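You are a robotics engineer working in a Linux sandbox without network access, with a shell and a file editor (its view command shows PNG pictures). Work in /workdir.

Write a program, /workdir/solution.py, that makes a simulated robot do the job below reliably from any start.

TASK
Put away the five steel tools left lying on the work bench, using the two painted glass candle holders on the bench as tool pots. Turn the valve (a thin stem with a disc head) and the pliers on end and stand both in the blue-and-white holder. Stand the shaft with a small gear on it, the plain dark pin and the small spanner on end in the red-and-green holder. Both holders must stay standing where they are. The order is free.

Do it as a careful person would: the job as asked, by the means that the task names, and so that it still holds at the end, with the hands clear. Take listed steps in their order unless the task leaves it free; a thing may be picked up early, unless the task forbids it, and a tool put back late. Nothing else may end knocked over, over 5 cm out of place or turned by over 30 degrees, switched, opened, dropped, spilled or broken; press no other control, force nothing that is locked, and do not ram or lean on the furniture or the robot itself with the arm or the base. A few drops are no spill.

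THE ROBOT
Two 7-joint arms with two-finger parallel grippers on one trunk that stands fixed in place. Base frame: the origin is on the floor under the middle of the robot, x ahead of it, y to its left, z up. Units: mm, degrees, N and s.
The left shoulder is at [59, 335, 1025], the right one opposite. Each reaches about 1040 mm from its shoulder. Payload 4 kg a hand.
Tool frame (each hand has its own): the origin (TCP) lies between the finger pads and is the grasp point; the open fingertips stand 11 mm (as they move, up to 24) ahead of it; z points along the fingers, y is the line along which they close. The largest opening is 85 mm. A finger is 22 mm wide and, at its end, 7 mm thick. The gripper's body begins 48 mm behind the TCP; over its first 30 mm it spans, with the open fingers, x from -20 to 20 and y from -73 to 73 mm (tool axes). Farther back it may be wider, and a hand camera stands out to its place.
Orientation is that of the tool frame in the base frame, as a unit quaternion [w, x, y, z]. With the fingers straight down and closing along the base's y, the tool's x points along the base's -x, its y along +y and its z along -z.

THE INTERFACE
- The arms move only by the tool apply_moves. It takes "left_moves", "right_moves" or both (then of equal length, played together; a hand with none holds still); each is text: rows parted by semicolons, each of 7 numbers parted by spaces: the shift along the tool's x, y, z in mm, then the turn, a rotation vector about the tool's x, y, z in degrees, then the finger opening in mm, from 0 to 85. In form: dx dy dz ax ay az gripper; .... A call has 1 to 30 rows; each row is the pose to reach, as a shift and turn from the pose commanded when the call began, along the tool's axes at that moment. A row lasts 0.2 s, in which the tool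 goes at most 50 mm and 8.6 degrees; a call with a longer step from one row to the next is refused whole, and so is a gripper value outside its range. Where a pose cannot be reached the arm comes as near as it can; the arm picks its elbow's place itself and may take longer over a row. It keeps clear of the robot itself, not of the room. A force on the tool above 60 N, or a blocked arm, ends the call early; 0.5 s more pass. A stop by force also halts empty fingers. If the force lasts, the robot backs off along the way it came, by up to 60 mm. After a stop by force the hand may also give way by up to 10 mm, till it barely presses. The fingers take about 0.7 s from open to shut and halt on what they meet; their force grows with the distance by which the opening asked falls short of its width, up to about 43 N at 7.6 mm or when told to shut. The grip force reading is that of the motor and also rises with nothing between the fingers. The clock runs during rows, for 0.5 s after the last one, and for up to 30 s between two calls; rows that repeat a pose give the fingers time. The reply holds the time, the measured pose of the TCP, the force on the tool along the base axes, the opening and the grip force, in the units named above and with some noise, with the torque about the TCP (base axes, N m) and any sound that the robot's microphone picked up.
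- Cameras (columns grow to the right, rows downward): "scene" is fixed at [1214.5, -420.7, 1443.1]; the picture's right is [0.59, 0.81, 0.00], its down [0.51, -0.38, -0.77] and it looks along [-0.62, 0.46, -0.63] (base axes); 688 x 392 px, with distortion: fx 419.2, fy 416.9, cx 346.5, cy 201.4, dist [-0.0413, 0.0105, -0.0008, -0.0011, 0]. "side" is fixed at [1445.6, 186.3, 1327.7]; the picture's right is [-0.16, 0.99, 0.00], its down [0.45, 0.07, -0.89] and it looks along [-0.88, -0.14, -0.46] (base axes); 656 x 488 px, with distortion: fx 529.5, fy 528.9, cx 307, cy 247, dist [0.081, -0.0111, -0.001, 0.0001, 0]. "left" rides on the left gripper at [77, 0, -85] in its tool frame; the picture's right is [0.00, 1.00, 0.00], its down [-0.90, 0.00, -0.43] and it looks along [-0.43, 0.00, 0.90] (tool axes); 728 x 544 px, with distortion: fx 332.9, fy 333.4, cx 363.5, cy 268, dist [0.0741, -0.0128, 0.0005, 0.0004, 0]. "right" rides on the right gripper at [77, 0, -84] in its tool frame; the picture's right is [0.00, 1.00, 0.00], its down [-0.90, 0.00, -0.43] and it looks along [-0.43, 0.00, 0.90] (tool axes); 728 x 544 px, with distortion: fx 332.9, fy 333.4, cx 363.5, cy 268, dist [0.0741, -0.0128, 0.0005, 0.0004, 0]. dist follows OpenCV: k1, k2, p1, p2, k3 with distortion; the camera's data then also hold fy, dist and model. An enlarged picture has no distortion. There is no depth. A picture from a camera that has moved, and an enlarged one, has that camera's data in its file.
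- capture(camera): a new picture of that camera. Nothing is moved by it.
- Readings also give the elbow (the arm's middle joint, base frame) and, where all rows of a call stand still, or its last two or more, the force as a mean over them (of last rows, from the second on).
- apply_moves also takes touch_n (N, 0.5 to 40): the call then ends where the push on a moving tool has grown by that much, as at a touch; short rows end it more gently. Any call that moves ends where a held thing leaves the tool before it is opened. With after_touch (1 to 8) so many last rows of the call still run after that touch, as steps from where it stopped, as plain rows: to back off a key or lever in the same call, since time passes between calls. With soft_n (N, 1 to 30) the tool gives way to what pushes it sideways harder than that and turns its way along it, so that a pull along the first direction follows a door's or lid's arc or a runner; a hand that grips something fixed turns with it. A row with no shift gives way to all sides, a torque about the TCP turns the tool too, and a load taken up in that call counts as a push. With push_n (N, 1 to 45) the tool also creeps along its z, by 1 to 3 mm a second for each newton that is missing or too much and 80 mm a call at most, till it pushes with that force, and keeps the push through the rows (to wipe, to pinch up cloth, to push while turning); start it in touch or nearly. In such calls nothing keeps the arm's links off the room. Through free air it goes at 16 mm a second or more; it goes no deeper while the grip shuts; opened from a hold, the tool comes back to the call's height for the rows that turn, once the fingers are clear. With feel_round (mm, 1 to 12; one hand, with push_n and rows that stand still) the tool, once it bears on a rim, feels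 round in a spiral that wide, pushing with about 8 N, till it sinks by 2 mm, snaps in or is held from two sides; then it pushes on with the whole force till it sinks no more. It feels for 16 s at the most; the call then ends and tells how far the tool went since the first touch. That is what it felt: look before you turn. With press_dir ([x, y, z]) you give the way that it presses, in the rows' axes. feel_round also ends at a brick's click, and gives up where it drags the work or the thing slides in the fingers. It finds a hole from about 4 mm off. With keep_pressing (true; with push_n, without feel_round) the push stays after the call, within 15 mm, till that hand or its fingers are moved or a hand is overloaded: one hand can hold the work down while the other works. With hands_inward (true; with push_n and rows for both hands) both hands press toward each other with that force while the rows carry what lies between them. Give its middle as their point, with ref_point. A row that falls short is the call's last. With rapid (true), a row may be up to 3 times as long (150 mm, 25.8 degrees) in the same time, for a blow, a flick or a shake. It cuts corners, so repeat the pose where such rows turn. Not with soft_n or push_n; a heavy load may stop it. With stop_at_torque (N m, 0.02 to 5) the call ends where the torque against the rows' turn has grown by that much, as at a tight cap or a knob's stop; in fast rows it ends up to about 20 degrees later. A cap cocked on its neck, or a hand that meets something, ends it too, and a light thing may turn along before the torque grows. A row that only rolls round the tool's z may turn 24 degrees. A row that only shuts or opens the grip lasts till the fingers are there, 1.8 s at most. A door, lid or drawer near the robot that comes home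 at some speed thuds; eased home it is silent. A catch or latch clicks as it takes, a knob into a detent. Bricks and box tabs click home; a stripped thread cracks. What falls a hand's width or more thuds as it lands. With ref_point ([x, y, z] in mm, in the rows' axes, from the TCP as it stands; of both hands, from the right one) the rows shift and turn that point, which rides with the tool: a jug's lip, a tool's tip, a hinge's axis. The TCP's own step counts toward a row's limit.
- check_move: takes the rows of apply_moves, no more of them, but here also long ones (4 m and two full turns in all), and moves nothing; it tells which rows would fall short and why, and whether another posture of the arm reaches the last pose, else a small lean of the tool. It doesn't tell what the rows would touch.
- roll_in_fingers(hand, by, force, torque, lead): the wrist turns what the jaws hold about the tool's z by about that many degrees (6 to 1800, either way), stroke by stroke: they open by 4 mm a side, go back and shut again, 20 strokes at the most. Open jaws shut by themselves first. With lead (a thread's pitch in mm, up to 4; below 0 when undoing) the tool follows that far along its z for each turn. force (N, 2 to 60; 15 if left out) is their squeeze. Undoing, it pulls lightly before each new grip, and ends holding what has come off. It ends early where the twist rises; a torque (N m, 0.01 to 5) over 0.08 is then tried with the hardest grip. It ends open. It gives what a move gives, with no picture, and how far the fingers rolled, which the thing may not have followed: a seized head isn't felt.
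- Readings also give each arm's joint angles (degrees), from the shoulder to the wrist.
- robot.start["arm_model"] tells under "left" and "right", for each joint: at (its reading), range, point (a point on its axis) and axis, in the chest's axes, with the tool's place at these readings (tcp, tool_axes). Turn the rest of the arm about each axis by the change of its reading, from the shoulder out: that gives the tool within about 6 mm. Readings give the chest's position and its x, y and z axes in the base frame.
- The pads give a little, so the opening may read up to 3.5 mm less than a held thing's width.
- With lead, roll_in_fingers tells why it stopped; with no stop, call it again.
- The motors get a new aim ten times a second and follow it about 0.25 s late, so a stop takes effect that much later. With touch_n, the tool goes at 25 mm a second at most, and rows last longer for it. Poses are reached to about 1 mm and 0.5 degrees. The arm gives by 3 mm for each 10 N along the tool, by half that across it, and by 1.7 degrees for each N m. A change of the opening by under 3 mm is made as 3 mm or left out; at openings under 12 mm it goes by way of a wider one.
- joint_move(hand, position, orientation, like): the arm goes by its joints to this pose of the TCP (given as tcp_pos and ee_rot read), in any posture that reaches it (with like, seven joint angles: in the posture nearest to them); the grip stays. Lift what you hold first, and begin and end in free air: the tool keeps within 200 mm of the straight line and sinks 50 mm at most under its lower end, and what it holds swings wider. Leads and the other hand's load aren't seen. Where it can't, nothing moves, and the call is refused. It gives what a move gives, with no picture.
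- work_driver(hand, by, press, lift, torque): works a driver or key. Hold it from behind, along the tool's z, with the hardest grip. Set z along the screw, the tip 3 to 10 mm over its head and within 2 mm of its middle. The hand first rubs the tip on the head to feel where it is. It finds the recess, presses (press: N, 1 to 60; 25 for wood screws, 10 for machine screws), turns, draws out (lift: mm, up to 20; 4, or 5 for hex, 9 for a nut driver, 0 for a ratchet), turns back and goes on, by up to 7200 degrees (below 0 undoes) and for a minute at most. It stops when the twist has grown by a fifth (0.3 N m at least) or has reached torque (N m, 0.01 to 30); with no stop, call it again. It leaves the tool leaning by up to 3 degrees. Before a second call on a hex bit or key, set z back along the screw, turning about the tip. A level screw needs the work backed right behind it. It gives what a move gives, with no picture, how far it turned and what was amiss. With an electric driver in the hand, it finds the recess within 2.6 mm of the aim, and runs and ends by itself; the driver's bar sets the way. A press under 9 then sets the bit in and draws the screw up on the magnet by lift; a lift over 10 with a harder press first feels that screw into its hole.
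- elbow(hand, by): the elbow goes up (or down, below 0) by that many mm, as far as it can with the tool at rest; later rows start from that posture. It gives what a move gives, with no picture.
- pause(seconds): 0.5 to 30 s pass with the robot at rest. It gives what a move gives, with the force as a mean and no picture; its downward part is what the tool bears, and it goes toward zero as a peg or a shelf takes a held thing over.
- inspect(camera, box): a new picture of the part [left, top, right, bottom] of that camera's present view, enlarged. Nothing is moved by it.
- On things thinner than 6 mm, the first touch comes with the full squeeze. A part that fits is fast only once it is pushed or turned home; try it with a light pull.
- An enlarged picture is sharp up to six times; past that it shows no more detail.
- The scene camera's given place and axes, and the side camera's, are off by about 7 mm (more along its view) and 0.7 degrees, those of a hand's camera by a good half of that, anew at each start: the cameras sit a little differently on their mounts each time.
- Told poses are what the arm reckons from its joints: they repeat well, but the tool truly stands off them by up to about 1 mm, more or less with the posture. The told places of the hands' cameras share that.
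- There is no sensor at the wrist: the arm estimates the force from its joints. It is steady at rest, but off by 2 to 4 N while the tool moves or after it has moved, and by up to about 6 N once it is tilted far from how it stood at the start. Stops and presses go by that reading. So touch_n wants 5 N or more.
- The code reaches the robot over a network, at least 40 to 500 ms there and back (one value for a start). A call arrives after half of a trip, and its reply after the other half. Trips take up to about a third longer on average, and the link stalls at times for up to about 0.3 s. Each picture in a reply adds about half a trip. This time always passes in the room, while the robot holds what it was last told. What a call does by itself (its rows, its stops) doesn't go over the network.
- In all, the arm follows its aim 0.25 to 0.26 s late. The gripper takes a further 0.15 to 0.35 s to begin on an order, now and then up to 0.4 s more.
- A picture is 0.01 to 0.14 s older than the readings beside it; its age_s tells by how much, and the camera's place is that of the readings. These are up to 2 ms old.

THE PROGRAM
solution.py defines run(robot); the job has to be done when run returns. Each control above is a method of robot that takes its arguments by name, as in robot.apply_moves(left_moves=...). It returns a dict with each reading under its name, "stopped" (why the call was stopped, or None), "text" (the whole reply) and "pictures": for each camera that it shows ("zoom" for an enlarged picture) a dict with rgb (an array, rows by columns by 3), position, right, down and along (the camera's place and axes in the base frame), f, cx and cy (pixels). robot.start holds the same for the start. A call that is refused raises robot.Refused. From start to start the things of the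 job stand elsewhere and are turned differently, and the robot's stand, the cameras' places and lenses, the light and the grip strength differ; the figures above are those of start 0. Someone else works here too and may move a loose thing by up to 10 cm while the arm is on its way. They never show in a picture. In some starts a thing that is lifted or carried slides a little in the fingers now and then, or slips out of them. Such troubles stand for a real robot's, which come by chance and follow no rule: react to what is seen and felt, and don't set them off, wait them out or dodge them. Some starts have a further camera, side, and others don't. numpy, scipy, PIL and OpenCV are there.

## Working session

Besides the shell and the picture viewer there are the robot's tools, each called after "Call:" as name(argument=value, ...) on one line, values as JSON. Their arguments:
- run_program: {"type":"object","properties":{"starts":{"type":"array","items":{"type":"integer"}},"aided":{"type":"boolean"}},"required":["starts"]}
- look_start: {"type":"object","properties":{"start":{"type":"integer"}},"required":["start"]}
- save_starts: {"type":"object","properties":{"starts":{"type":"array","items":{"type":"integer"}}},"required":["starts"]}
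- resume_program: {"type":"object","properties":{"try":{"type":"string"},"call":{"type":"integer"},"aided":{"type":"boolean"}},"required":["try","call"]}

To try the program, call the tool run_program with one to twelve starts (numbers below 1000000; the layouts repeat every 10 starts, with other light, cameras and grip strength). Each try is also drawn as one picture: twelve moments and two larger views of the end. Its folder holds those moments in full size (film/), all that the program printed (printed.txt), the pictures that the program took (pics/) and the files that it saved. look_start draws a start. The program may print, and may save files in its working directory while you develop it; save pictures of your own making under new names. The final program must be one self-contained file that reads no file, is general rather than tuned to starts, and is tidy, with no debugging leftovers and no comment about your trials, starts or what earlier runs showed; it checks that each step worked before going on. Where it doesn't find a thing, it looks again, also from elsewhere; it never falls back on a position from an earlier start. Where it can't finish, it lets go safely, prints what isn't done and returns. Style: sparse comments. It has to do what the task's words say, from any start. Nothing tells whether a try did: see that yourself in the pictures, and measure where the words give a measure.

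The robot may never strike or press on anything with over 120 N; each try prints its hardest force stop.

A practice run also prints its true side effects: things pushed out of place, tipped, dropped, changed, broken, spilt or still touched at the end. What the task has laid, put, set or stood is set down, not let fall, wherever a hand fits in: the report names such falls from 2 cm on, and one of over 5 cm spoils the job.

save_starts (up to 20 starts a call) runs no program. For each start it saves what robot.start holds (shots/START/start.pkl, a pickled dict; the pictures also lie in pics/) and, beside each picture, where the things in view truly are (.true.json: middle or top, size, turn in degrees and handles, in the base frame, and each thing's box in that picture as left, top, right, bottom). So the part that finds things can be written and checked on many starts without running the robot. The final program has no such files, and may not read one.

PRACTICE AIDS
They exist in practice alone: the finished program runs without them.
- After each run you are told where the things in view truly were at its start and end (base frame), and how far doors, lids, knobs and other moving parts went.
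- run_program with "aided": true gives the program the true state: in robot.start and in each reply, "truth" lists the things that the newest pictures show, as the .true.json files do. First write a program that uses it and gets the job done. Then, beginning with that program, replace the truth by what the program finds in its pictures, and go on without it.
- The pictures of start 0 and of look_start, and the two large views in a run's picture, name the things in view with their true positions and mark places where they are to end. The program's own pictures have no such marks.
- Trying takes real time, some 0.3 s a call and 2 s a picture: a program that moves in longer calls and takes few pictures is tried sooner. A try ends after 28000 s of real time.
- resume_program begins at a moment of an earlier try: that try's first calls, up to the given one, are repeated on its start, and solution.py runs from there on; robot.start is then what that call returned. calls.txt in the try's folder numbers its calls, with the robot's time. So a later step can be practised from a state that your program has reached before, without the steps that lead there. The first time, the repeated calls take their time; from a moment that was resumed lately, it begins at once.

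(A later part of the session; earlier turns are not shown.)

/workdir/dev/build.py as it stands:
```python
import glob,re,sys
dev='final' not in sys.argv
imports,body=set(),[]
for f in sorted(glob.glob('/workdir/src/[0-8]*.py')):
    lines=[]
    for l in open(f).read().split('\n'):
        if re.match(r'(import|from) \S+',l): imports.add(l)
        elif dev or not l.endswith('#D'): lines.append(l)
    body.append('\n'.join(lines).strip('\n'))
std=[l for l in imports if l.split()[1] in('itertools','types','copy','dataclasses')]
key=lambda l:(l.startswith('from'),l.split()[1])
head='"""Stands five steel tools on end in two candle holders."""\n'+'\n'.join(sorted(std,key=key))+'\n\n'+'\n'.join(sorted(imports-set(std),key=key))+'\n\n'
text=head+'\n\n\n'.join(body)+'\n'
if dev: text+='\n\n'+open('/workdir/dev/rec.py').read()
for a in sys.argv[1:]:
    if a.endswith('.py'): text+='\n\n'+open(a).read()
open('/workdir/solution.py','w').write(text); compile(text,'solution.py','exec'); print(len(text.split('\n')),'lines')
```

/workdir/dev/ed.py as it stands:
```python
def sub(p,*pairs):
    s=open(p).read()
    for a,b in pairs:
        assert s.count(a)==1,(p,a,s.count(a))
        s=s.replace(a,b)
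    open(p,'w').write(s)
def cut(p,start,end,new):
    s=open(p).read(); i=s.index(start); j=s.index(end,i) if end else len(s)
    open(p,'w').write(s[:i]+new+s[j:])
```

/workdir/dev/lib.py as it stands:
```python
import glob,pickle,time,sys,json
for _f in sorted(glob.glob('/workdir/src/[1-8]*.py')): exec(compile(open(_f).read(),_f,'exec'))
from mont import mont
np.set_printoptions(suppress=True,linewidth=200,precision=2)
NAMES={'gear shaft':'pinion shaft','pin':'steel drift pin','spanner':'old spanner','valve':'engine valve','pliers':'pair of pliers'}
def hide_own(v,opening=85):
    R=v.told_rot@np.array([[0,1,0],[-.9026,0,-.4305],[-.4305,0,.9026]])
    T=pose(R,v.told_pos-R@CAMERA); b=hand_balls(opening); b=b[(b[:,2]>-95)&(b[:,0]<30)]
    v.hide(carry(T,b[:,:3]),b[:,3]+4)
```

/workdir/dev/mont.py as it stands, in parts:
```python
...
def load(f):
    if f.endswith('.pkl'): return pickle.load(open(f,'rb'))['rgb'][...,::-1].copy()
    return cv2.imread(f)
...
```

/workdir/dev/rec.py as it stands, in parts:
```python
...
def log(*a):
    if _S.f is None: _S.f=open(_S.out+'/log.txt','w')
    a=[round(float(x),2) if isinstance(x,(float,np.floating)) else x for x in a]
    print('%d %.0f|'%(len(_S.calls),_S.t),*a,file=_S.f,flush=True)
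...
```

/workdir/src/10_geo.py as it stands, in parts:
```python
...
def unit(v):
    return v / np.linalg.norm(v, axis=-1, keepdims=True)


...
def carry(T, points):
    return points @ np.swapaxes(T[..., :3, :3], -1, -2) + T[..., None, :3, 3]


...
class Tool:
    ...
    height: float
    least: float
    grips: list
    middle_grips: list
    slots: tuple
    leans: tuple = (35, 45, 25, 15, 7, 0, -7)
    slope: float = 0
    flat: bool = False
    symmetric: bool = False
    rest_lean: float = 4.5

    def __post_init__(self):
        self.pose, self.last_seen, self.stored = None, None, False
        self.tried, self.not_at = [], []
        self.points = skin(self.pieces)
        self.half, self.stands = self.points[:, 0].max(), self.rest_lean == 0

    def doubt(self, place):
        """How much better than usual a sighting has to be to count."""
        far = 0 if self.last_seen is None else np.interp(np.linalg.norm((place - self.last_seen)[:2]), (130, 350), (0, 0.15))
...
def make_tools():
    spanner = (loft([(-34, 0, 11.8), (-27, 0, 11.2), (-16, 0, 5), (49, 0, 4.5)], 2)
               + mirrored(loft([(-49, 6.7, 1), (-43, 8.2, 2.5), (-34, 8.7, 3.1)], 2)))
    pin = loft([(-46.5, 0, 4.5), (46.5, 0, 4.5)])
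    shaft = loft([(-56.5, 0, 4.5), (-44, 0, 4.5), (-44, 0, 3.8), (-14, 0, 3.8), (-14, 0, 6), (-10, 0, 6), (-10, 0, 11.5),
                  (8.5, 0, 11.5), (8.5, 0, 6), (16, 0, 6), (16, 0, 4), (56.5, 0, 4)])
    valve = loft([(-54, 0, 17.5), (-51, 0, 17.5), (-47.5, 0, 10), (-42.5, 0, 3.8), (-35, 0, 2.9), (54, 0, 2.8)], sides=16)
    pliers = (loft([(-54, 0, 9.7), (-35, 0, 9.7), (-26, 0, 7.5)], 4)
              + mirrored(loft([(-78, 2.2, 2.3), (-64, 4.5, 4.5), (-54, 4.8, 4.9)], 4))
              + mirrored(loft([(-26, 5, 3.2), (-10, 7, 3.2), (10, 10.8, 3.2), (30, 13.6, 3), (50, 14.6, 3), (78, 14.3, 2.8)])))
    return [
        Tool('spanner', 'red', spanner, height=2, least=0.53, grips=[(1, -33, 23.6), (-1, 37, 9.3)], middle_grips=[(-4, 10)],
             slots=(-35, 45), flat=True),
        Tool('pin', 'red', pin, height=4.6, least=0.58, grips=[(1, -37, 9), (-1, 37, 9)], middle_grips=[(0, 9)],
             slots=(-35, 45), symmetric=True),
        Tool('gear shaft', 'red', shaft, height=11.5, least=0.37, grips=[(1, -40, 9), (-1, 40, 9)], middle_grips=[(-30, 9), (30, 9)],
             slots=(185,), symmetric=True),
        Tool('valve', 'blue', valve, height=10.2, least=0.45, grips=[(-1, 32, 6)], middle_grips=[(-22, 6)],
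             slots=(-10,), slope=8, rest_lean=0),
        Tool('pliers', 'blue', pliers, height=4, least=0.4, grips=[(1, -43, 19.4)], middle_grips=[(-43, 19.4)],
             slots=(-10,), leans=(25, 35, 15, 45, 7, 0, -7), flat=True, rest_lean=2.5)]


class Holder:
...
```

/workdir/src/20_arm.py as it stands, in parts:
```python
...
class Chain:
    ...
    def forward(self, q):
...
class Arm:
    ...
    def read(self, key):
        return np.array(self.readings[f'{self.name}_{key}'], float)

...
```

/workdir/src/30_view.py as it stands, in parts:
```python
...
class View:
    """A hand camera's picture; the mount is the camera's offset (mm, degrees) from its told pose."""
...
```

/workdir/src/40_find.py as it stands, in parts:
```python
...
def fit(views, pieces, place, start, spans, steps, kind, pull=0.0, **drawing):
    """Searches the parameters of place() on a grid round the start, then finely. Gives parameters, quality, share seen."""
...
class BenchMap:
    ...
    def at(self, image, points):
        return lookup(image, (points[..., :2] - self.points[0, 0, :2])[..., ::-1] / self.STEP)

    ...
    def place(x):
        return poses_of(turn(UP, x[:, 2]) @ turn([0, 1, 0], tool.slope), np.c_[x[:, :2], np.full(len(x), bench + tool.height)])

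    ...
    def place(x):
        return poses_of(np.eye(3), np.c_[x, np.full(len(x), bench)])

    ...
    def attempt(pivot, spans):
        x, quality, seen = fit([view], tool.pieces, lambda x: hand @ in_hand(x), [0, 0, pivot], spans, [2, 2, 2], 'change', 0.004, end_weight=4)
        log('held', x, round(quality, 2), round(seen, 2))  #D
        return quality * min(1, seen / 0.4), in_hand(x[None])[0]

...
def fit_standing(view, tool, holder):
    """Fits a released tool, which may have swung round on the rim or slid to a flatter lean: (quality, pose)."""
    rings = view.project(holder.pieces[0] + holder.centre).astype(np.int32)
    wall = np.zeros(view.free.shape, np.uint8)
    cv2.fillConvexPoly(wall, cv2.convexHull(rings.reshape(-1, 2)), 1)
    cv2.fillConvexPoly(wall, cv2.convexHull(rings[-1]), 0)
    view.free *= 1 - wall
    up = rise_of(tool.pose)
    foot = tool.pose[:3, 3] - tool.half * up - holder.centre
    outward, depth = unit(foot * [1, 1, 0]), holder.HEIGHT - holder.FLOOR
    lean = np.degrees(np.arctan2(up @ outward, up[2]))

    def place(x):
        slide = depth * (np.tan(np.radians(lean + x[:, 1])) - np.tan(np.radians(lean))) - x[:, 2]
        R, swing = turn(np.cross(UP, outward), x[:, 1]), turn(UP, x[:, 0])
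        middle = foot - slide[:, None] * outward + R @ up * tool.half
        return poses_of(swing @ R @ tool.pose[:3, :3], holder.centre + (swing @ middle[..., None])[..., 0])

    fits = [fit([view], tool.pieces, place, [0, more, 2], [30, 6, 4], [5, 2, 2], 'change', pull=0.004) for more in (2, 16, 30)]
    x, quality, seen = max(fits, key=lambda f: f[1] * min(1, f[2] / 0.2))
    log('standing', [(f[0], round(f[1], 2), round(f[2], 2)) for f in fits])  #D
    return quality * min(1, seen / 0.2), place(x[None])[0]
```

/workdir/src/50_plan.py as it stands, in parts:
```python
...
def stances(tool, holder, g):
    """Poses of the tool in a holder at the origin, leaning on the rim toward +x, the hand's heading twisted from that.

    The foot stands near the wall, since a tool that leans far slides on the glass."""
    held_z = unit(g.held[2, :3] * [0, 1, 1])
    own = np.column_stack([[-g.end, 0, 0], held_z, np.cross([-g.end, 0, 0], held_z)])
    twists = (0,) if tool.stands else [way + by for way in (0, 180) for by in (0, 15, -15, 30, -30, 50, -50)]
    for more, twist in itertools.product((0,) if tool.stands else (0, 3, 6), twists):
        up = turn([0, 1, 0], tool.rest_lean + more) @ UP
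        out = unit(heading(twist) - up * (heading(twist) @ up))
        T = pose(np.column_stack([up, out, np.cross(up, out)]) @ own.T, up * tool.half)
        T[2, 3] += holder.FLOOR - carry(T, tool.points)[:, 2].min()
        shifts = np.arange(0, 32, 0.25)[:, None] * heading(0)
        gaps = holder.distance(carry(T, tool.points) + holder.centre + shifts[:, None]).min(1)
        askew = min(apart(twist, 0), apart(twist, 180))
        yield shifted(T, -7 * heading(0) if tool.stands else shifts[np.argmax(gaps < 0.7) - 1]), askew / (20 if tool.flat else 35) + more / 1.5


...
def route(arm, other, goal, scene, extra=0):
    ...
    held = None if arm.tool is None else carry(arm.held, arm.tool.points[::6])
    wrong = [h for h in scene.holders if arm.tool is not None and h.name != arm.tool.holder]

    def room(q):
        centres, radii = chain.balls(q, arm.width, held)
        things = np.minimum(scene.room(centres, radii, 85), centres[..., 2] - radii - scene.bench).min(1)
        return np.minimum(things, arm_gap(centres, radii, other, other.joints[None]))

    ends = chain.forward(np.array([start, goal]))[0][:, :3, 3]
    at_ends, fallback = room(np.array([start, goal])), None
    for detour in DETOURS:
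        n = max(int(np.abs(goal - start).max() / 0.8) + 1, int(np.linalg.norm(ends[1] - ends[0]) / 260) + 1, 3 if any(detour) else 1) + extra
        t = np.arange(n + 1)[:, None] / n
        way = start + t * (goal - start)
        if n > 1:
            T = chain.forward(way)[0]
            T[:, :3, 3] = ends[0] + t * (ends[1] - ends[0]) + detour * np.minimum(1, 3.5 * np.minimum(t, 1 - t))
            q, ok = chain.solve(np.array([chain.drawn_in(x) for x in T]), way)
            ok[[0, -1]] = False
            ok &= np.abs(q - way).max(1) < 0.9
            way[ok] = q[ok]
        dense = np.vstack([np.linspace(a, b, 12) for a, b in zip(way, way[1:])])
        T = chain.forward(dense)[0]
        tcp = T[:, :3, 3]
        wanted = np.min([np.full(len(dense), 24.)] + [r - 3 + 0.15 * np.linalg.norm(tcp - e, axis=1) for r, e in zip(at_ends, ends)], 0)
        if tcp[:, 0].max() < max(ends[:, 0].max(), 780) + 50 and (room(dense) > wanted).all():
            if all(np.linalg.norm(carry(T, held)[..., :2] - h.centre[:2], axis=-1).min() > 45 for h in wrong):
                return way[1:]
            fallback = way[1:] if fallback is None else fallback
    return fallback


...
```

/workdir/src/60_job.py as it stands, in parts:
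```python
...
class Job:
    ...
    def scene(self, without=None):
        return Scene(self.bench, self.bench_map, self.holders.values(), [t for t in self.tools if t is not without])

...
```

View /tmp/m.png

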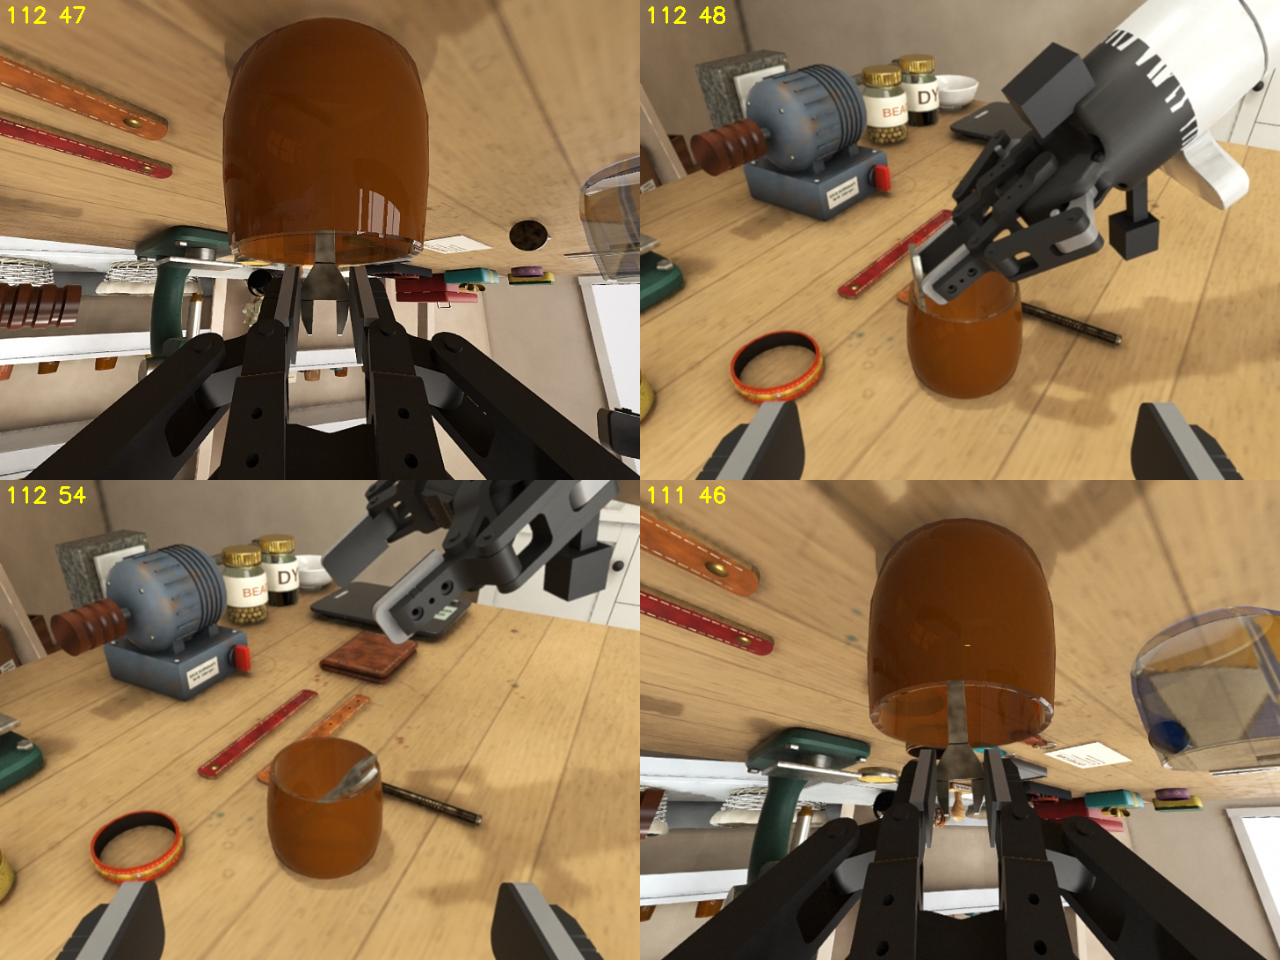

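```bash
cd /workdir && cat > /tmp/e.py <<'EOF'
exec(open('dev/ed.py').read())
sub('src/10_geo.py',
 ("    return v / np.linalg.norm(v, axis=-1, keepdims=True)","    return v / (np.linalg.norm(v, axis=-1, keepdims=True) + 1e-12)"),
 ("    rest_lean: float = 4.5\n","    rest_lean: float = 4.5\n    gap: float = 0.7\n"),
 ("slots=(-35, 45), flat=True)","slots=(-35, 45), flat=True, gap=2.2)"),
 ("    symmetric: bool = False\n",""),("slots=(-35, 45), symmetric=True)","slots=(-35, 45))"),("slots=(185,), symmetric=True)","slots=(185,))"))
sub('src/50_plan.py',("gaps < 0.7","gaps < tool.gap"),
 ("""    ends = chain.forward(np.array([start, goal]))[0][:, :3, 3]
""","""    def prudent(T):
        \"\"\"The held tool stays over the bench and passes over no holder but its own.\"\"\"
        points = carry(T, held)
        inland = scene.map.at(scene.map.top, points.mean(1))
        return (inland.min() > min(inland[0], inland[-1], 90) - 25
                and all(np.linalg.norm(points[..., :2] - h.centre[:2], axis=-1).min() > 45 for h in wrong))

    ends = chain.forward(np.array([start, goal]))[0][:, :3, 3]
"""),
 ("            if all(np.linalg.norm(carry(T, held)[..., :2] - h.centre[:2], axis=-1).min() > 45 for h in wrong):\n","            if held is not None: log('route', detour, prudent(T), scene.map.at(scene.map.top, carry(T, held).mean(1))[::6].round())  #D\n            if held is None or prudent(T):\n"))
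cut('src/40_find.py',"    fits = [fit([view], tool.pieces, place, [0, more, 2]",None,'') if 0 else None
s=open('src/40_find.py').read(); i=s.index("    fits = [fit([view], tool.pieces, place, [0, more, 2]")
open('src/40_find.py','w').write(s[:i]+'''    def attempt(swing, more):
        x, quality, seen = fit([view], tool.pieces, place, [swing, more, 2], [30, 6, 4], [5, 2, 2], 'change', 0.004)
        log('standing', x, round(quality, 2), round(seen, 2))  #D
        return quality * min(1, seen / 0.2), place(x[None])[0]

    best = max((attempt(0, more) for more in (2, 18, 34)), key=lambda f: f[0])
    if best[0] < 0.6:
        best = max([best] + [attempt(swing, 34) for swing in range(60, 360, 60)], key=lambda f: f[0])
    return best
''')
EOF
python3 /tmp/e.py; grep -n symmetric src/*.py; python3 dev/build.py; cat > dev/t16.py <<'EOF'
import sys; sys.path.insert(0,'/workdir/dev')
import lib
from lib import *
for f in sys.argv[1:]:
    lib.log=lambda *a:print('   ',*a)
    d=pickle.load(open(f,'rb')); v=View.__new__(View); v.__dict__.update(d['views'][0]); v.maps={'change':v.change.astype(np.float32)}
    t=[t for t in make_tools() if t.name==d['tools'][0][0]][0]; t.pose=d['tools'][0][1]
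    h=Holder(d['holder'][0],1.05 if d['holder'][0]=='red' else 1); h.centre=d['holder'][1]
    q,T=fit_standing(v,t,h); c=[x for x in d['truth'] if x['name']==NAMES[t.name]][0]
    print(f,t.name,round(q,2),T[:3,3]-c['centre'],c['tilt'],np.degrees(np.arccos(abs(T[2,0]))).round())
EOF
python3 dev/t16.py runs/014_start112/stood054.pkl runs/011_start107/stood093.pkl runs/011_start103/stood053.pkl
```

```text
1509 lines
    standing [-0.    3.19  5.03] 0.2 0.61
    standing [ 8.86 17.56  4.54] 0.15 0.48
    standing [ 6.91 34.69  3.94] 0.2 0.35
    standing [103.66  36.2   -3.35] 0.92 0.76
    standing [126.9   30.28  -1.28] 0.93 0.72
    standing [163.83  36.49  -1.38] 0.97 0.61
    standing [184.74  40.29   3.19] 0.72 0.57
    standing [295.02  37.68   0.46] 0.21 0.59
runs/014_start112/stood054.pkl spanner 0.97 [-0.96  1.7  -0.53] 42 41.0
    standing [-22.34   6.72  -5.02] 0.41 0.61
    standing [-16.5   25.12  -2.36] 0.42 0.52
    standing [40.36 43.36 -4.44] 0.68 0.6
runs/011_start107/stood093.pkl pin 0.68 [ -0.26 -32.53  -7.58] 41 50.0
    standing [18.32 12.36 -0.89] 0.76 0.71
    standing [22.66 25.65 -0.22] 0.8 0.63
    standing [-5.31 35.01  4.57] 0.97 0.59
runs/011_start103/stood053.pkl spanner 0.97 [-0.45  3.57 -1.16] 42 41.0
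```

```bash
cd /workdir && python3 - <<'EOF'
exec(open('dev/ed.py').read())
sub('src/40_find.py',("    if best[0] < 0.6:\n        best = max([best] + [attempt(swing","    if best[0] < 0.8:\n        best = max([best] + [attempt(swing"))
EOF
python3 dev/build.py
```

```text
1509 lines
```

Call:
run_program(starts=[120,121,122,123,124,125,126,127,128,129,132,137], aided=true)

```text
start 120: the program ran to its end; ended at 484 s after 264 calls; force stops 0; side effects: none; picture: runs/015_start120/film.png
truly, at the start (base frame, mm): engine valve middle [822.0, 153.0, 810.0], turned 32.0 degrees; candle holder top [706.0, 33.0, 806.0], turned 123.0 degrees; pinion shaft middle [714.0, 300.0, 812.0], turned -90.0 degrees; candle holder top [834.0, -175.0, 806.0], turned -142.0 degrees; steel drift pin middle [783.0, -300.0, 805.0], turned -90.0 degrees; old spanner middle [721.0, -200.0, 802.0], turned -90.0 degrees; pair of pliers middle [752.0, 423.0, 804.0], turned -90.0 degrees; painted candle holder middle [706.0, 33.0, 837.0], turned -175.0 degrees; pliers handle middle [738.0, 415.0, 805.0], turned to -0.0 degrees (shut 0.0, open 28.0)
truly, at the end (base frame, mm): engine valve middle [698.0, 34.0, 860.0], turned 108.0 degrees; candle holder top [706.0, 33.0, 806.0], turned 123.0 degrees; pinion shaft middle [813.0, -175.0, 862.0], turned 80.0 degrees; candle holder top [834.0, -175.0, 806.0], turned -142.0 degrees; steel drift pin middle [852.0, -157.0, 853.0], turned -126.0 degrees; old spanner middle [856.0, -190.0, 855.0], turned -118.0 degrees; pair of pliers middle [732.0, 25.0, 884.0], turned 85.0 degrees
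truly, parts that move: pliers handle turns from 0 (shut) to 28 (open) degrees: -0 at the start, -0 to 0.2 on the way, 0.1 at the end; brown fob key ring turns from -120 (shut) to 120 (open) degrees: -0.1 at the start, -0.1 to -0.1 on the way, -0.1 at the end; brown fob rivet slides from 0 (shut) to 3 (open) mm: 0 at the start, 0 to 0 on the way, 0 at the end; tag drawer slides from 0 (shut) to 320 (open) mm: 0 at the start, 0 to 0 on the way, 0 at the end; burnisher switch turns from 0 (shut) to 60 (open) degrees: 0 at the start, 0 to 0 on the way, 0 at the end; press lever turns from 0 (shut) to 63 (open) degrees: -0 at the start, -0 to -0 on the way, -0 at the end; burnishing wheel turns from 0 (shut) to 360 (open) degrees: -0 at the start, -0 to -0 on the way, -0 at the end; strap drawer slides from 0 (shut) to 320 (open) mm: 0 at the start, 0 to 0 on the way, 0 at the end

start 121: the program ran to its end; ended at 477 s after 260 calls; force stops 0; side effects: none; picture: runs/015_start121/film.png
truly, at the start (base frame, mm): engine valve middle [822.0, 103.0, 810.0], turned 32.0 degrees; candle holder top [773.0, -92.0, 806.0], turned -179.0 degrees; pinion shaft middle [714.0, 250.0, 812.0], turned -90.0 degrees; candle holder top [846.0, -234.0, 806.0], turned -128.0 degrees; steel drift pin middle [783.0, -350.0, 805.0], turned -90.0 degrees; old spanner middle [721.0, -250.0, 802.0], turned -90.0 degrees; pair of pliers middle [752.0, 373.0, 804.0], turned -90.0 degrees; pliers handle middle [738.0, 365.0, 805.0], turned to -0.0 degrees (shut 0.0, open 28.0); painted candle holder middle [773.0, -92.0, 837.0], turned -117.0 degrees; painted candle holder middle [846.0, -234.0, 837.0], turned -58.0 degrees
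truly, at the end (base frame, mm): engine valve middle [765.0, -91.0, 860.0], turned 180.0 degrees; candle holder top [773.0, -92.0, 806.0], turned -179.0 degrees; pinion shaft middle [824.0, -237.0, 862.0], turned 64.0 degrees; candle holder top [845.0, -235.0, 806.0], turned -129.0 degrees; steel drift pin middle [865.0, -244.0, 853.0], turned 66.0 degrees; old spanner middle [865.0, -216.0, 855.0], turned -48.0 degrees; pair of pliers middle [799.0, -99.0, 884.0], turned 84.0 degrees
truly, parts that move: pliers handle turns from 0 (shut) to 28 (open) degrees: -0 at the start, -0 to -0 on the way, 0 at the end; tag drawer slides from 0 (shut) to 320 (open) mm: 0 at the start, 0 to 0 on the way, 0 at the end; press lever turns from 0 (shut) to 63 (open) degrees: -0 at the start, -0 to -0 on the way, -0 at the end; burnisher switch turns from 0 (shut) to 60 (open) degrees: 0 at the start, 0 to 0 on the way, 0 at the end; burnishing wheel turns from 0 (shut) to 360 (open) degrees: -0 at the start, -0 to -0 on the way, -0 at the end; brown fob key ring turns from -120 (shut) to 120 (open) degrees: -0.1 at the start, -0.1 to -0.1 on the way, -0.1 at the end; brown fob rivet slides from 0 (shut) to 3 (open) mm: 0 at the start, 0 to 0 on the way, 0 at the end; strap drawer slides from 0 (shut) to 320 (open) mm: 0 at the start, 0 to 0 on the way, 0 at the end

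start 122: the program ran to its end; ended at 382 s after 208 calls; force stops 0; side effects: none; picture: runs/015_start122/film.png
truly, at the start (base frame, mm): engine valve middle [722.0, 104.0, 810.0], turned 32.0 degrees; candle holder top [633.0, -45.0, 806.0], turned -123.0 degrees; pinion shaft middle [614.0, 250.0, 812.0], turned -90.0 degrees; candle holder top [733.0, -266.0, 806.0], turned -125.0 degrees; steel drift pin middle [683.0, -350.0, 805.0], turned -90.0 degrees; old spanner middle [621.0, -250.0, 802.0], turned -90.0 degrees; pair of pliers middle [652.0, 373.0, 804.0], turned -90.0 degrees; painted candle holder middle [633.0, -45.0, 837.0], turned -60.0 degrees; painted candle holder middle [733.0, -266.0, 837.0], turned -55.0 degrees; corded bracelet middle [850.0, -190.0, 808.0], turned -90.0 degrees; pliers handle middle [638.0, 365.0, 805.0], turned to -0.0 degrees (shut 0.0, open 28.0); strap drawer middle [707.0, -50.0, 669.0], slid to 0.0 (shut 0.0, open 320.0); leather strap middle [815.0, -400.0, 802.0], turned -92.0 degrees; leather key fob middle [850.0, -10.0, 803.0], turned -90.0 degrees
truly, at the end (base frame, mm): engine valve middle [625.0, -45.0, 860.0], turned -172.0 degrees; candle holder top [633.0, -45.0, 806.0], turned -123.0 degrees; pinion shaft middle [711.0, -270.0, 862.0], turned 97.0 degrees; candle holder top [732.0, -267.0, 806.0], turned -126.0 degrees; steel drift pin middle [757.0, -276.0, 853.0], turned 66.0 degrees; old spanner middle [751.0, -248.0, 855.0], turned 132.0 degrees; pair of pliers middle [658.0, -55.0, 884.0], turned 75.0 degrees; painted candle holder middle [732.0, -267.0, 837.0], turned -57.0 degrees; pliers handle middle [660.0, -47.0, 898.0], turned to 0.1 degrees (shut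 0.0, open 28.0)
truly, parts that move: pliers handle turns from 0 (shut) to 28 (open) degrees: -0 at the start, -0 to 0.1 on the way, 0.1 at the end; strap drawer slides from 0 (shut) to 320 (open) mm: 0 at the start, 0 to 0 on the way, 0 at the end; press lever turns from 0 (shut) to 63 (open) degrees: -0 at the start, -0 to -0 on the way, -0 at the end; burnishing wheel turns from 0 (shut) to 360 (open) degrees: -0 at the start, -0 to -0 on the way, -0 at the end; burnisher switch turns from 0 (shut) to 60 (open) degrees: 0 at the start, 0 to 0 on the way, 0 at the end; press ram slides from 0 (shut) to 30 (open) mm: 0 at the start, 0 to 0 on the way, 0 at the end; brown fob key ring turns from -120 (shut) to 120 (open) degrees: -0.1 at the start, -0.1 to -0.1 on the way, -0.1 at the end; brown fob rivet slides from 0 (shut) to 3 (open) mm: 0 at the start, 0 to 0 on the way, 0 at the end

start 123: the program ran to its end; ended at 436 s after 220 calls; force stops 0; side effects: none; picture: runs/015_start123/film.png
truly, at the start (base frame, mm): engine valve middle [772.0, 154.0, 810.0], turned 32.0 degrees; candle holder top [642.0, 28.0, 806.0], turned -87.0 degrees; pinion shaft middle [664.0, 300.0, 812.0], turned -90.0 degrees; candle holder top [794.0, -161.0, 806.0], turned 53.0 degrees; steel drift pin middle [733.0, -300.0, 805.0], turned -90.0 degrees; old spanner middle [671.0, -200.0, 802.0], turned -90.0 degrees; pair of pliers middle [702.0, 424.0, 804.0], turned -90.0 degrees; painted candle holder middle [642.0, 28.0, 837.0], turned -25.0 degrees
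truly, at the end (base frame, mm): engine valve middle [635.0, 29.0, 860.0], turned -173.0 degrees; candle holder top [643.0, 28.0, 806.0], turned -88.0 degrees; pinion shaft middle [773.0, -163.0, 862.0], turned 95.0 degrees; candle holder top [794.0, -161.0, 806.0], turned 53.0 degrees; steel drift pin middle [813.0, -174.0, 853.0], turned -119.0 degrees; old spanner middle [814.0, -142.0, 855.0], turned 135.0 degrees; pair of pliers middle [667.0, 18.0, 884.0], turned 75.0 degrees
truly, parts that move: pliers handle turns from 0 (shut) to 28 (open) degrees: -0 at the start, -0 to -0 on the way, 0 at the end; brown fob key ring turns from -120 (shut) to 120 (open) degrees: -0.1 at the start, -0.1 to -0.1 on the way, -0.1 at the end; brown fob rivet slides from 0 (shut) to 3 (open) mm: 0 at the start, 0 to 0 on the way, 0 at the end; burnisher switch turns from 0 (shut) to 60 (open) degrees: 0 at the start, 0 to 0 on the way, 0 at the end; press lever turns from 0 (shut) to 63 (open) degrees: -0 at the start, -0 to -0 on the way, -0 at the end; strap drawer slides from 0 (shut) to 320 (open) mm: 0 at the start, 0 to 0 on the way, 0 at the end; teal fob key ring turns from -120 (shut) to 120 (open) degrees: -0.1 at the start, -0.1 to -0.1 on the way, -0.1 at the end; tool drawer slides from 0 (shut) to 320 (open) mm: 0 at the start, 0 to 0 on the way, 0 at the end

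start 124: the program ran to its end; ended at 463 s after 241 calls; force stops 0; side effects: none; picture: runs/015_start124/film.png
truly, at the start (base frame, mm): engine valve middle [772.0, 104.0, 810.0], turned 32.0 degrees; candle holder top [634.0, -25.0, 806.0], turned 169.0 degrees; pinion shaft middle [664.0, 250.0, 812.0], turned -90.0 degrees; candle holder top [797.0, -91.0, 806.0], turned -87.0 degrees; steel drift pin middle [733.0, -350.0, 805.0], turned -90.0 degrees; old spanner middle [671.0, -250.0, 802.0], turned -90.0 degrees; pair of pliers middle [702.0, 373.0, 804.0], turned -90.0 degrees; painted candle holder middle [634.0, -25.0, 837.0], turned -129.0 degrees; pliers handle middle [688.0, 365.0, 805.0], turned to -0.0 degrees (shut 0.0, open 28.0); painted candle holder middle [797.0, -91.0, 837.0], turned -17.0 degrees
truly, at the end (base frame, mm): engine valve middle [628.0, -23.0, 860.0], turned -173.0 degrees; candle holder top [635.0, -25.0, 806.0], turned 168.0 degrees; pinion shaft middle [776.0, -92.0, 862.0], turned 141.0 degrees; candle holder top [797.0, -91.0, 806.0], turned -86.0 degrees; steel drift pin middle [817.0, -100.0, 853.0], turned 66.0 degrees; old spanner middle [815.0, -70.0, 855.0], turned 136.0 degrees; pair of pliers middle [660.0, -33.0, 884.0], turned 75.0 degrees
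truly, parts that move: pliers handle turns from 0 (shut) to 28 (open) degrees: -0 at the start, -0 to -0 on the way, 0 at the end; tag drawer slides from 0 (shut) to 320 (open) mm: 0 at the start, 0 to 0 on the way, 0 at the end; brown fob key ring turns from -120 (shut) to 120 (open) degrees: -0.1 at the start, -0.1 to -0.1 on the way, -0.1 at the end; press lever turns from 0 (shut) to 63 (open) degrees: -0 at the start, -0 to -0 on the way, -0 at the end; burnishing wheel turns from 0 (shut) to 360 (open) degrees: -0 at the start, -0 to -0 on the way, -0 at the end; burnisher switch turns from 0 (shut) to 60 (open) degrees: 0 at the start, 0 to 0 on the way, 0 at the end; brown fob rivet slides from 0 (shut) to 3 (open) mm: 0 at the start, 0 to 0 on the way, 0 at the end; teal fob key ring turns from -120 (shut) to 120 (open) degrees: -0.1 at the start, -0.1 to -0.1 on the way, -0.1 at the end

start 125: the program ran to its end; ended at 485 s after 211 calls; force stops 0; side effects: none; picture: runs/015_start125/film.png
truly, at the start (base frame, mm): engine valve middle [772.0, 54.0, 810.0], turned 32.0 degrees; candle holder top [622.0, -62.0, 806.0], turned -175.0 degrees; pinion shaft middle [664.0, 200.0, 812.0], turned -90.0 degrees; candle holder top [764.0, -126.0, 806.0], turned 98.0 degrees; steel drift pin middle [733.0, -400.0, 805.0], turned -90.0 degrees; old spanner middle [671.0, -300.0, 802.0], turned -90.0 degrees; pair of pliers middle [702.0, 323.0, 804.0], turned -90.0 degrees; painted candle holder middle [622.0, -62.0, 837.0], turned -113.0 degrees; painted candle holder middle [764.0, -126.0, 837.0], turned 167.0 degrees; pliers handle middle [688.0, 315.0, 805.0], turned to -0.0 degrees (shut 0.0, open 28.0)
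truly, at the end (base frame, mm): engine valve middle [615.0, -61.0, 860.0], turned -172.0 degrees; candle holder top [622.0, -62.0, 806.0], turned -175.0 degrees; pinion shaft middle [744.0, -129.0, 862.0], turned 92.0 degrees; candle holder top [764.0, -126.0, 806.0], turned 98.0 degrees; steel drift pin middle [787.0, -137.0, 853.0], turned 60.0 degrees; old spanner middle [787.0, -109.0, 855.0], turned 135.0 degrees; pair of pliers middle [646.0, -73.0, 884.0], turned 75.0 degrees; pliers handle middle [648.0, -64.0, 898.0], turned to 0.1 degrees (shut 0.0, open 28.0)
truly, parts that move: pliers handle turns from 0 (shut) to 28 (open) degrees: -0 at the start, -0 to 0.1 on the way, 0.1 at the end; tag drawer slides from 0 (shut) to 320 (open) mm: 0 at the start, 0 to 0 on the way, 0 at the end; press lever turns from 0 (shut) to 63 (open) degrees: -0 at the start, -0 to -0 on the way, -0 at the end; burnishing wheel turns from 0 (shut) to 360 (open) degrees: -0 at the start, -0 to -0 on the way, -0 at the end; brown fob key ring turns from -120 (shut) to 120 (open) degrees: -0.1 at the start, -0.1 to -0.1 on the way, -0.1 at the end; brown fob rivet slides from 0 (shut) to 3 (open) mm: 0 at the start, 0 to 0 on the way, 0 at the end; teal fob key ring turns from -120 (shut) to 120 (open) degrees: -0.1 at the start, -0.1 to -0.1 on the way, -0.1 at the end; teal fob rivet slides from 0 (shut) to 3 (open) mm: 0 at the start, 0 to 0 on the way, 0 at the end

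start 126: the program ran to its end; ended at 445 s after 218 calls; force stops 0; side effects: none; picture: runs/015_start126/film.png
truly, at the start (base frame, mm): engine valve middle [772.0, 104.0, 810.0], turned 32.0 degrees; candle holder top [676.0, 6.0, 806.0], turned -136.0 degrees; pinion shaft middle [664.0, 250.0, 812.0], turned -90.0 degrees; candle holder top [770.0, -137.0, 806.0], turned 39.0 degrees; steel drift pin middle [733.0, -350.0, 805.0], turned -90.0 degrees; old spanner middle [671.0, -250.0, 802.0], turned -90.0 degrees; pair of pliers middle [702.0, 373.0, 804.0], turned -90.0 degrees; painted candle holder middle [676.0, 6.0, 837.0], turned -74.0 degrees; painted candle holder middle [770.0, -137.0, 837.0], turned 108.0 degrees; pliers handle middle [688.0, 365.0, 805.0], turned to -0.0 degrees (shut 0.0, open 28.0)
truly, at the end (base frame, mm): engine valve middle [669.0, 7.0, 860.0], turned -173.0 degrees; candle holder top [676.0, 6.0, 806.0], turned -136.0 degrees; pinion shaft middle [749.0, -139.0, 862.0], turned 96.0 degrees; candle holder top [770.0, -138.0, 806.0], turned 40.0 degrees; steel drift pin middle [792.0, -146.0, 853.0], turned 79.0 degrees; old spanner middle [790.0, -118.0, 855.0], turned 137.0 degrees; pair of pliers middle [701.0, -4.0, 884.0], turned 76.0 degrees
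truly, parts that move: pliers handle turns from 0 (shut) to 28 (open) degrees: -0 at the start, -0 to -0 on the way, 0 at the end; tag drawer slides from 0 (shut) to 320 (open) mm: 0 at the start, 0 to 0 on the way, 0 at the end; brown fob key ring turns from -120 (shut) to 120 (open) degrees: -0.1 at the start, -0.1 to -0.1 on the way, -0.1 at the end; press lever turns from 0 (shut) to 63 (open) degrees: -0 at the start, -0 to -0 on the way, -0 at the end; burnishing wheel turns from 0 (shut) to 360 (open) degrees: -0 at the start, -0 to -0 on the way, -0 at the end; burnisher switch turns from 0 (shut) to 60 (open) degrees: 0 at the start, 0 to 0 on the way, 0 at the end; brown fob rivet slides from 0 (shut) to 3 (open) mm: 0 at the start, 0 to 0 on the way, 0 at the end; teal fob key ring turns from -120 (shut) to 120 (open) degrees: -0.1 at the start, -0.1 to -0.1 on the way, -0.1 at the end

start 127: the program ran to its end; ended at 465 s after 218 calls; force stops 0; side effects: none; picture: runs/015_start127/film.png
truly, at the start (base frame, mm): engine valve middle [722.0, 54.0, 810.0], turned 32.0 degrees; candle holder top [721.0, -152.0, 806.0], turned -88.0 degrees; pinion shaft middle [614.0, 200.0, 812.0], turned -90.0 degrees; candle holder top [750.0, -298.0, 806.0], turned 32.0 degrees; steel drift pin middle [683.0, -400.0, 805.0], turned -90.0 degrees; old spanner middle [621.0, -300.0, 802.0], turned -90.0 degrees; pair of pliers middle [652.0, 323.0, 804.0], turned -90.0 degrees; painted candle holder middle [721.0, -152.0, 837.0], turned -26.0 degrees; painted candle holder middle [750.0, -298.0, 837.0], turned 102.0 degrees; pliers handle middle [638.0, 315.0, 805.0], turned to -0.0 degrees (shut 0.0, open 28.0); corded bracelet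 middle [850.0, -240.0, 808.0], turned -90.0 degrees
truly, at the end (base frame, mm): engine valve middle [714.0, -151.0, 860.0], turned -172.0 degrees; candle holder top [721.0, -152.0, 806.0], turned -88.0 degrees; pinion shaft middle [737.0, -283.0, 863.0], turned 45.0 degrees; candle holder top [751.0, -298.0, 806.0], turned 34.0 degrees; steel drift pin middle [756.0, -298.0, 844.0], turned 142.0 degrees; old spanner middle [748.0, -305.0, 845.0], turned 95.0 degrees; pair of pliers middle [747.0, -161.0, 884.0], turned 76.0 degrees; painted candle holder middle [751.0, -298.0, 837.0], turned 104.0 degrees; pliers handle middle [749.0, -153.0, 898.0], turned to 0.0 degrees (shut 0.0, open 28.0); painted candle holder middle [721.0, -152.0, 837.0], turned -26.0 degrees
truly, parts that move: pliers handle turns from 0 (shut) to 28 (open) degrees: -0 at the start, -0 to -0 on the way, 0 at the end; tag drawer slides from 0 (shut) to 320 (open) mm: 0 at the start, 0 to 0 on the way, 0 at the end; press lever turns from 0 (shut) to 63 (open) degrees: -0 at the start, -0 to -0 on the way, -0 at the end; burnishing wheel turns from 0 (shut) to 360 (open) degrees: -0 at the start, -0 to -0 on the way, -0 at the end; press ram slides from 0 (shut) to 30 (open) mm: 0 at the start, 0 to 0 on the way, 0 at the end; brown fob key ring turns from -120 (shut) to 120 (open) degrees: -0.1 at the start, -0.1 to -0.1 on the way, -0.1 at the end; brown fob rivet slides from 0 (shut) to 3 (open) mm: 0 at the start, 0 to 0 on the way, 0 at the end; teal fob key ring turns from -120 (shut) to 120 (open) degrees: -0.1 at the start, -0.1 to -0.1 on the way, -0.1 at the end

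start 128: the program ran to its end; ended at 385 s after 206 calls; force stops 0; side effects: none; picture: runs/015_start128/film.png
truly, at the start (base frame, mm): engine valve middle [772.0, 104.0, 810.0], turned 32.0 degrees; candle holder top [687.0, -41.0, 806.0], turned -112.0 degrees; pinion shaft middle [664.0, 250.0, 812.0], turned -90.0 degrees; candle holder top [793.0, -247.0, 806.0], turned 108.0 degrees; steel drift pin middle [733.0, -350.0, 805.0], turned -90.0 degrees; old spanner middle [671.0, -250.0, 802.0], turned -90.0 degrees; pair of pliers middle [702.0, 373.0, 804.0], turned -90.0 degrees; painted candle holder middle [687.0, -41.0, 837.0], turned -49.0 degrees; painted candle holder middle [793.0, -247.0, 837.0], turned 178.0 degrees; pliers handle middle [688.0, 365.0, 805.0], turned to -0.0 degrees (shut 0.0, open 28.0)
truly, at the end (base frame, mm): engine valve middle [677.0, -40.0, 860.0], turned -172.0 degrees; candle holder top [687.0, -41.0, 806.0], turned -111.0 degrees; pinion shaft middle [772.0, -247.0, 862.0], turned 93.0 degrees; candle holder top [793.0, -247.0, 806.0], turned 109.0 degrees; steel drift pin middle [791.0, -263.0, 845.0], turned 0.0 degrees; old spanner middle [793.0, -245.0, 843.0], turned 141.0 degrees; pair of pliers middle [710.0, -53.0, 884.0], turned 75.0 degrees; painted candle holder middle [793.0, -247.0, 837.0], turned 179.0 degrees
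truly, parts that move: pliers handle turns from 0 (shut) to 28 (open) degrees: -0 at the start, -0 to -0 on the way, 0 at the end; tag drawer slides from 0 (shut) to 320 (open) mm: 0 at the start, 0 to 0 on the way, 0 at the end; brown fob key ring turns from -120 (shut) to 120 (open) degrees: -0.1 at the start, -0.1 to -0.1 on the way, -0.1 at the end; press lever turns from 0 (shut) to 63 (open) degrees: -0 at the start, -0 to -0 on the way, -0 at the end; burnishing wheel turns from 0 (shut) to 360 (open) degrees: -0 at the start, -0 to -0 on the way, -0 at the end; burnisher switch turns from 0 (shut) to 60 (open) degrees: 0 at the start, 0 to 0 on the way, 0 at the end; brown fob rivet slides from 0 (shut) to 3 (open) mm: 0 at the start, 0 to 0 on the way, 0 at the end; teal fob key ring turns from -120 (shut) to 120 (open) degrees: -0.1 at the start, -0.1 to -0.1 on the way, -0.1 at the end

start 129: the program ran to its end; ended at 411 s after 206 calls; force stops 0; side effects: none; picture: runs/015_start129/film.png
truly, at the start (base frame, mm): engine valve middle [772.0, 154.0, 810.0], turned 32.0 degrees; candle holder top [658.0, 59.0, 806.0], turned 27.0 degrees; pinion shaft middle [664.0, 300.0, 812.0], turned -90.0 degrees; candle holder top [781.0, -92.0, 806.0], turned 146.0 degrees; steel drift pin middle [733.0, -300.0, 805.0], turned -90.0 degrees; old spanner middle [671.0, -200.0, 802.0], turned -90.0 degrees; pair of pliers middle [702.0, 423.0, 804.0], turned -90.0 degrees; painted candle holder middle [658.0, 59.0, 837.0], turned 89.0 degrees; pliers handle middle [688.0, 415.0, 805.0], turned to -0.0 degrees (shut 0.0, open 28.0)
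truly, at the end (base frame, mm): engine valve middle [652.0, 60.0, 860.0], turned -172.0 degrees; candle holder top [658.0, 59.0, 806.0], turned 27.0 degrees; pinion shaft middle [786.0, -94.0, 857.0], turned 106.0 degrees; candle holder top [781.0, -94.0, 806.0], turned 149.0 degrees; steel drift pin middle [774.0, -95.0, 846.0], turned 100.0 degrees; old spanner middle [798.0, -73.0, 855.0], turned 147.0 degrees; pair of pliers middle [684.0, 53.0, 884.0], turned 85.0 degrees; pliers handle middle [685.0, 61.0, 898.0], turned to 0.0 degrees (shut 0.0, open 28.0)
truly, parts that move: pliers handle turns from 0 (shut) to 28 (open) degrees: -0 at the start, -0 to -0 on the way, 0 at the end; brown fob key ring turns from -120 (shut) to 120 (open) degrees: -0.1 at the start, -0.1 to -0.1 on the way, -0.1 at the end; brown fob rivet slides from 0 (shut) to 3 (open) mm: 0 at the start, 0 to 0 on the way, 0 at the end; burnisher switch turns from 0 (shut) to 60 (open) degrees: 0 at the start, 0 to 0 on the way, 0 at the end; press lever turns from 0 (shut) to 63 (open) degrees: -0 at the start, -0 to -0 on the way, -0 at the end; strap drawer slides from 0 (shut) to 320 (open) mm: 0 at the start, 0 to 0 on the way, 0 at the end; teal fob rivet slides from 0 (shut) to 3 (open) mm: 0 at the start, 0 to 0 on the way, 0 at the end; tool drawer slides from 0 (shut) to 320 (open) mm: 0 at the start, 0 to 0 on the way, 0 at the end

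start 132: the program ran to its end; ended at 386 s after 209 calls; force stops 0; side effects: none; picture: runs/015_start132/film.png
truly, at the start (base frame, mm): engine valve middle [722.0, 104.0, 810.0], turned 32.0 degrees; candle holder top [633.0, -45.0, 806.0], turned -123.0 degrees; pinion shaft middle [614.0, 250.0, 812.0], turned -90.0 degrees; candle holder top [733.0, -266.0, 806.0], turned -125.0 degrees; steel drift pin middle [683.0, -350.0, 805.0], turned -90.0 degrees; old spanner middle [621.0, -250.0, 802.0], turned -90.0 degrees; pair of pliers middle [652.0, 374.0, 804.0], turned -90.0 degrees; painted candle holder middle [633.0, -45.0, 837.0], turned -60.0 degrees; painted candle holder middle [733.0, -266.0, 837.0], turned -55.0 degrees; pliers handle middle [638.0, 365.0, 805.0], turned to -0.0 degrees (shut 0.0, open 28.0)
truly, at the end (base frame, mm): engine valve middle [625.0, -45.0, 860.0], turned -173.0 degrees; candle holder top [634.0, -45.0, 806.0], turned -123.0 degrees; pinion shaft middle [712.0, -269.0, 862.0], turned 102.0 degrees; candle holder top [732.0, -266.0, 806.0], turned -126.0 degrees; steel drift pin middle [757.0, -276.0, 853.0], turned 68.0 degrees; old spanner middle [749.0, -244.0, 855.0], turned 136.0 degrees; pair of pliers middle [658.0, -56.0, 884.0], turned 75.0 degrees; painted candle holder middle [732.0, -266.0, 837.0], turned -56.0 degrees; pliers handle middle [660.0, -48.0, 898.0], turned to 0.0 degrees (shut 0.0, open 28.0)
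truly, parts that move: pliers handle turns from 0 (shut) to 28 (open) degrees: -0 at the start, -0 to -0 on the way, 0 at the end; press lever turns from 0 (shut) to 63 (open) degrees: -0 at the start, -0 to -0 on the way, -0 at the end; burnishing wheel turns from 0 (shut) to 360 (open) degrees: -0 at the start, -0 to -0 on the way, -0 at the end; burnisher switch turns from 0 (shut) to 60 (open) degrees: 0 at the start, 0 to 0 on the way, 0 at the end; press ram slides from 0 (shut) to 30 (open) mm: 0 at the start, 0 to 0 on the way, 0 at the end; brown fob key ring turns from -120 (shut) to 120 (open) degrees: -0.1 at the start, -0.1 to -0.1 on the way, -0.1 at the end; brown fob rivet slides from 0 (shut) to 3 (open) mm: 0 at the start, 0 to 0 on the way, 0 at the end; teal fob key ring turns from -120 (shut) to 120 (open) degrees: -0.1 at the start, -0.1 to -0.1 on the way, -0.1 at the end

start 137: the program ran to its end; ended at 402 s after 206 calls; force stops 0; side effects: none; picture: runs/015_start137/film.png
truly, at the start (base frame, mm): engine valve middle [722.0, 54.0, 810.0], turned 32.0 degrees; candle holder top [721.0, -152.0, 806.0], turned -88.0 degrees; pinion shaft middle [614.0, 200.0, 812.0], turned -90.0 degrees; candle holder top [750.0, -298.0, 806.0], turned 32.0 degrees; steel drift pin middle [683.0, -400.0, 805.0], turned -90.0 degrees; old spanner middle [621.0, -300.0, 802.0], turned -90.0 degrees; pair of pliers middle [652.0, 323.0, 804.0], turned -90.0 degrees; pliers handle middle [638.0, 315.0, 805.0], turned to -0.0 degrees (shut 0.0, open 28.0); care card middle [835.0, 78.0, 801.0], turned -90.0 degrees; painted candle holder middle [750.0, -298.0, 837.0], turned 102.0 degrees; painted candle holder middle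 [721.0, -152.0, 837.0], turned -26.0 degrees; brown fob key ring middle [850.0, -18.0, 803.0], turned to -0.1 degrees (shut -120.0, open 120.0)
truly, at the end (base frame, mm): engine valve middle [713.0, -151.0, 860.0], turned -172.0 degrees; candle holder top [721.0, -152.0, 806.0], turned -88.0 degrees; pinion shaft middle [729.0, -299.0, 862.0], turned 95.0 degrees; candle holder top [750.0, -298.0, 806.0], turned 33.0 degrees; steel drift pin middle [773.0, -285.0, 853.0], turned 128.0 degrees; old spanner middle [773.0, -311.0, 855.0], turned 57.0 degrees; pair of pliers middle [747.0, -161.0, 884.0], turned 76.0 degrees; painted candle holder middle [750.0, -298.0, 837.0], turned 102.0 degrees; pliers handle middle [749.0, -153.0, 898.0], turned to 0.0 degrees (shut 0.0, open 28.0); painted candle holder middle [721.0, -152.0, 837.0], turned -26.0 degrees
truly, parts that move: pliers handle turns from 0 (shut) to 28 (open) degrees: -0 at the start, -0 to -0 on the way, 0 at the end; brown fob key ring turns from -120 (shut) to 120 (open) degrees: -0.1 at the start, -0.1 to -0.1 on the way, -0.1 at the end; tag drawer slides from 0 (shut) to 320 (open) mm: 0 at the start, 0 to 0 on the way, 0 at the end; press lever turns from 0 (shut) to 63 (open) degrees: -0 at the start, -0 to -0 on the way, -0 at the end; burnishing wheel turns from 0 (shut) to 360 (open) degrees: -0 at the start, -0 to -0 on the way, -0 at the end; press ram slides from 0 (shut) to 30 (open) mm: 0 at the start, 0 to 0 on the way, 0 at the end; brown fob rivet slides from 0 (shut) to 3 (open) mm: 0 at the start, 0 to 0 on the way, 0 at the end; teal fob key ring turns from -120 (shut) to 120 (open) degrees: -0.1 at the start, -0.1 to -0.1 on the way, -0.1 at the end
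```

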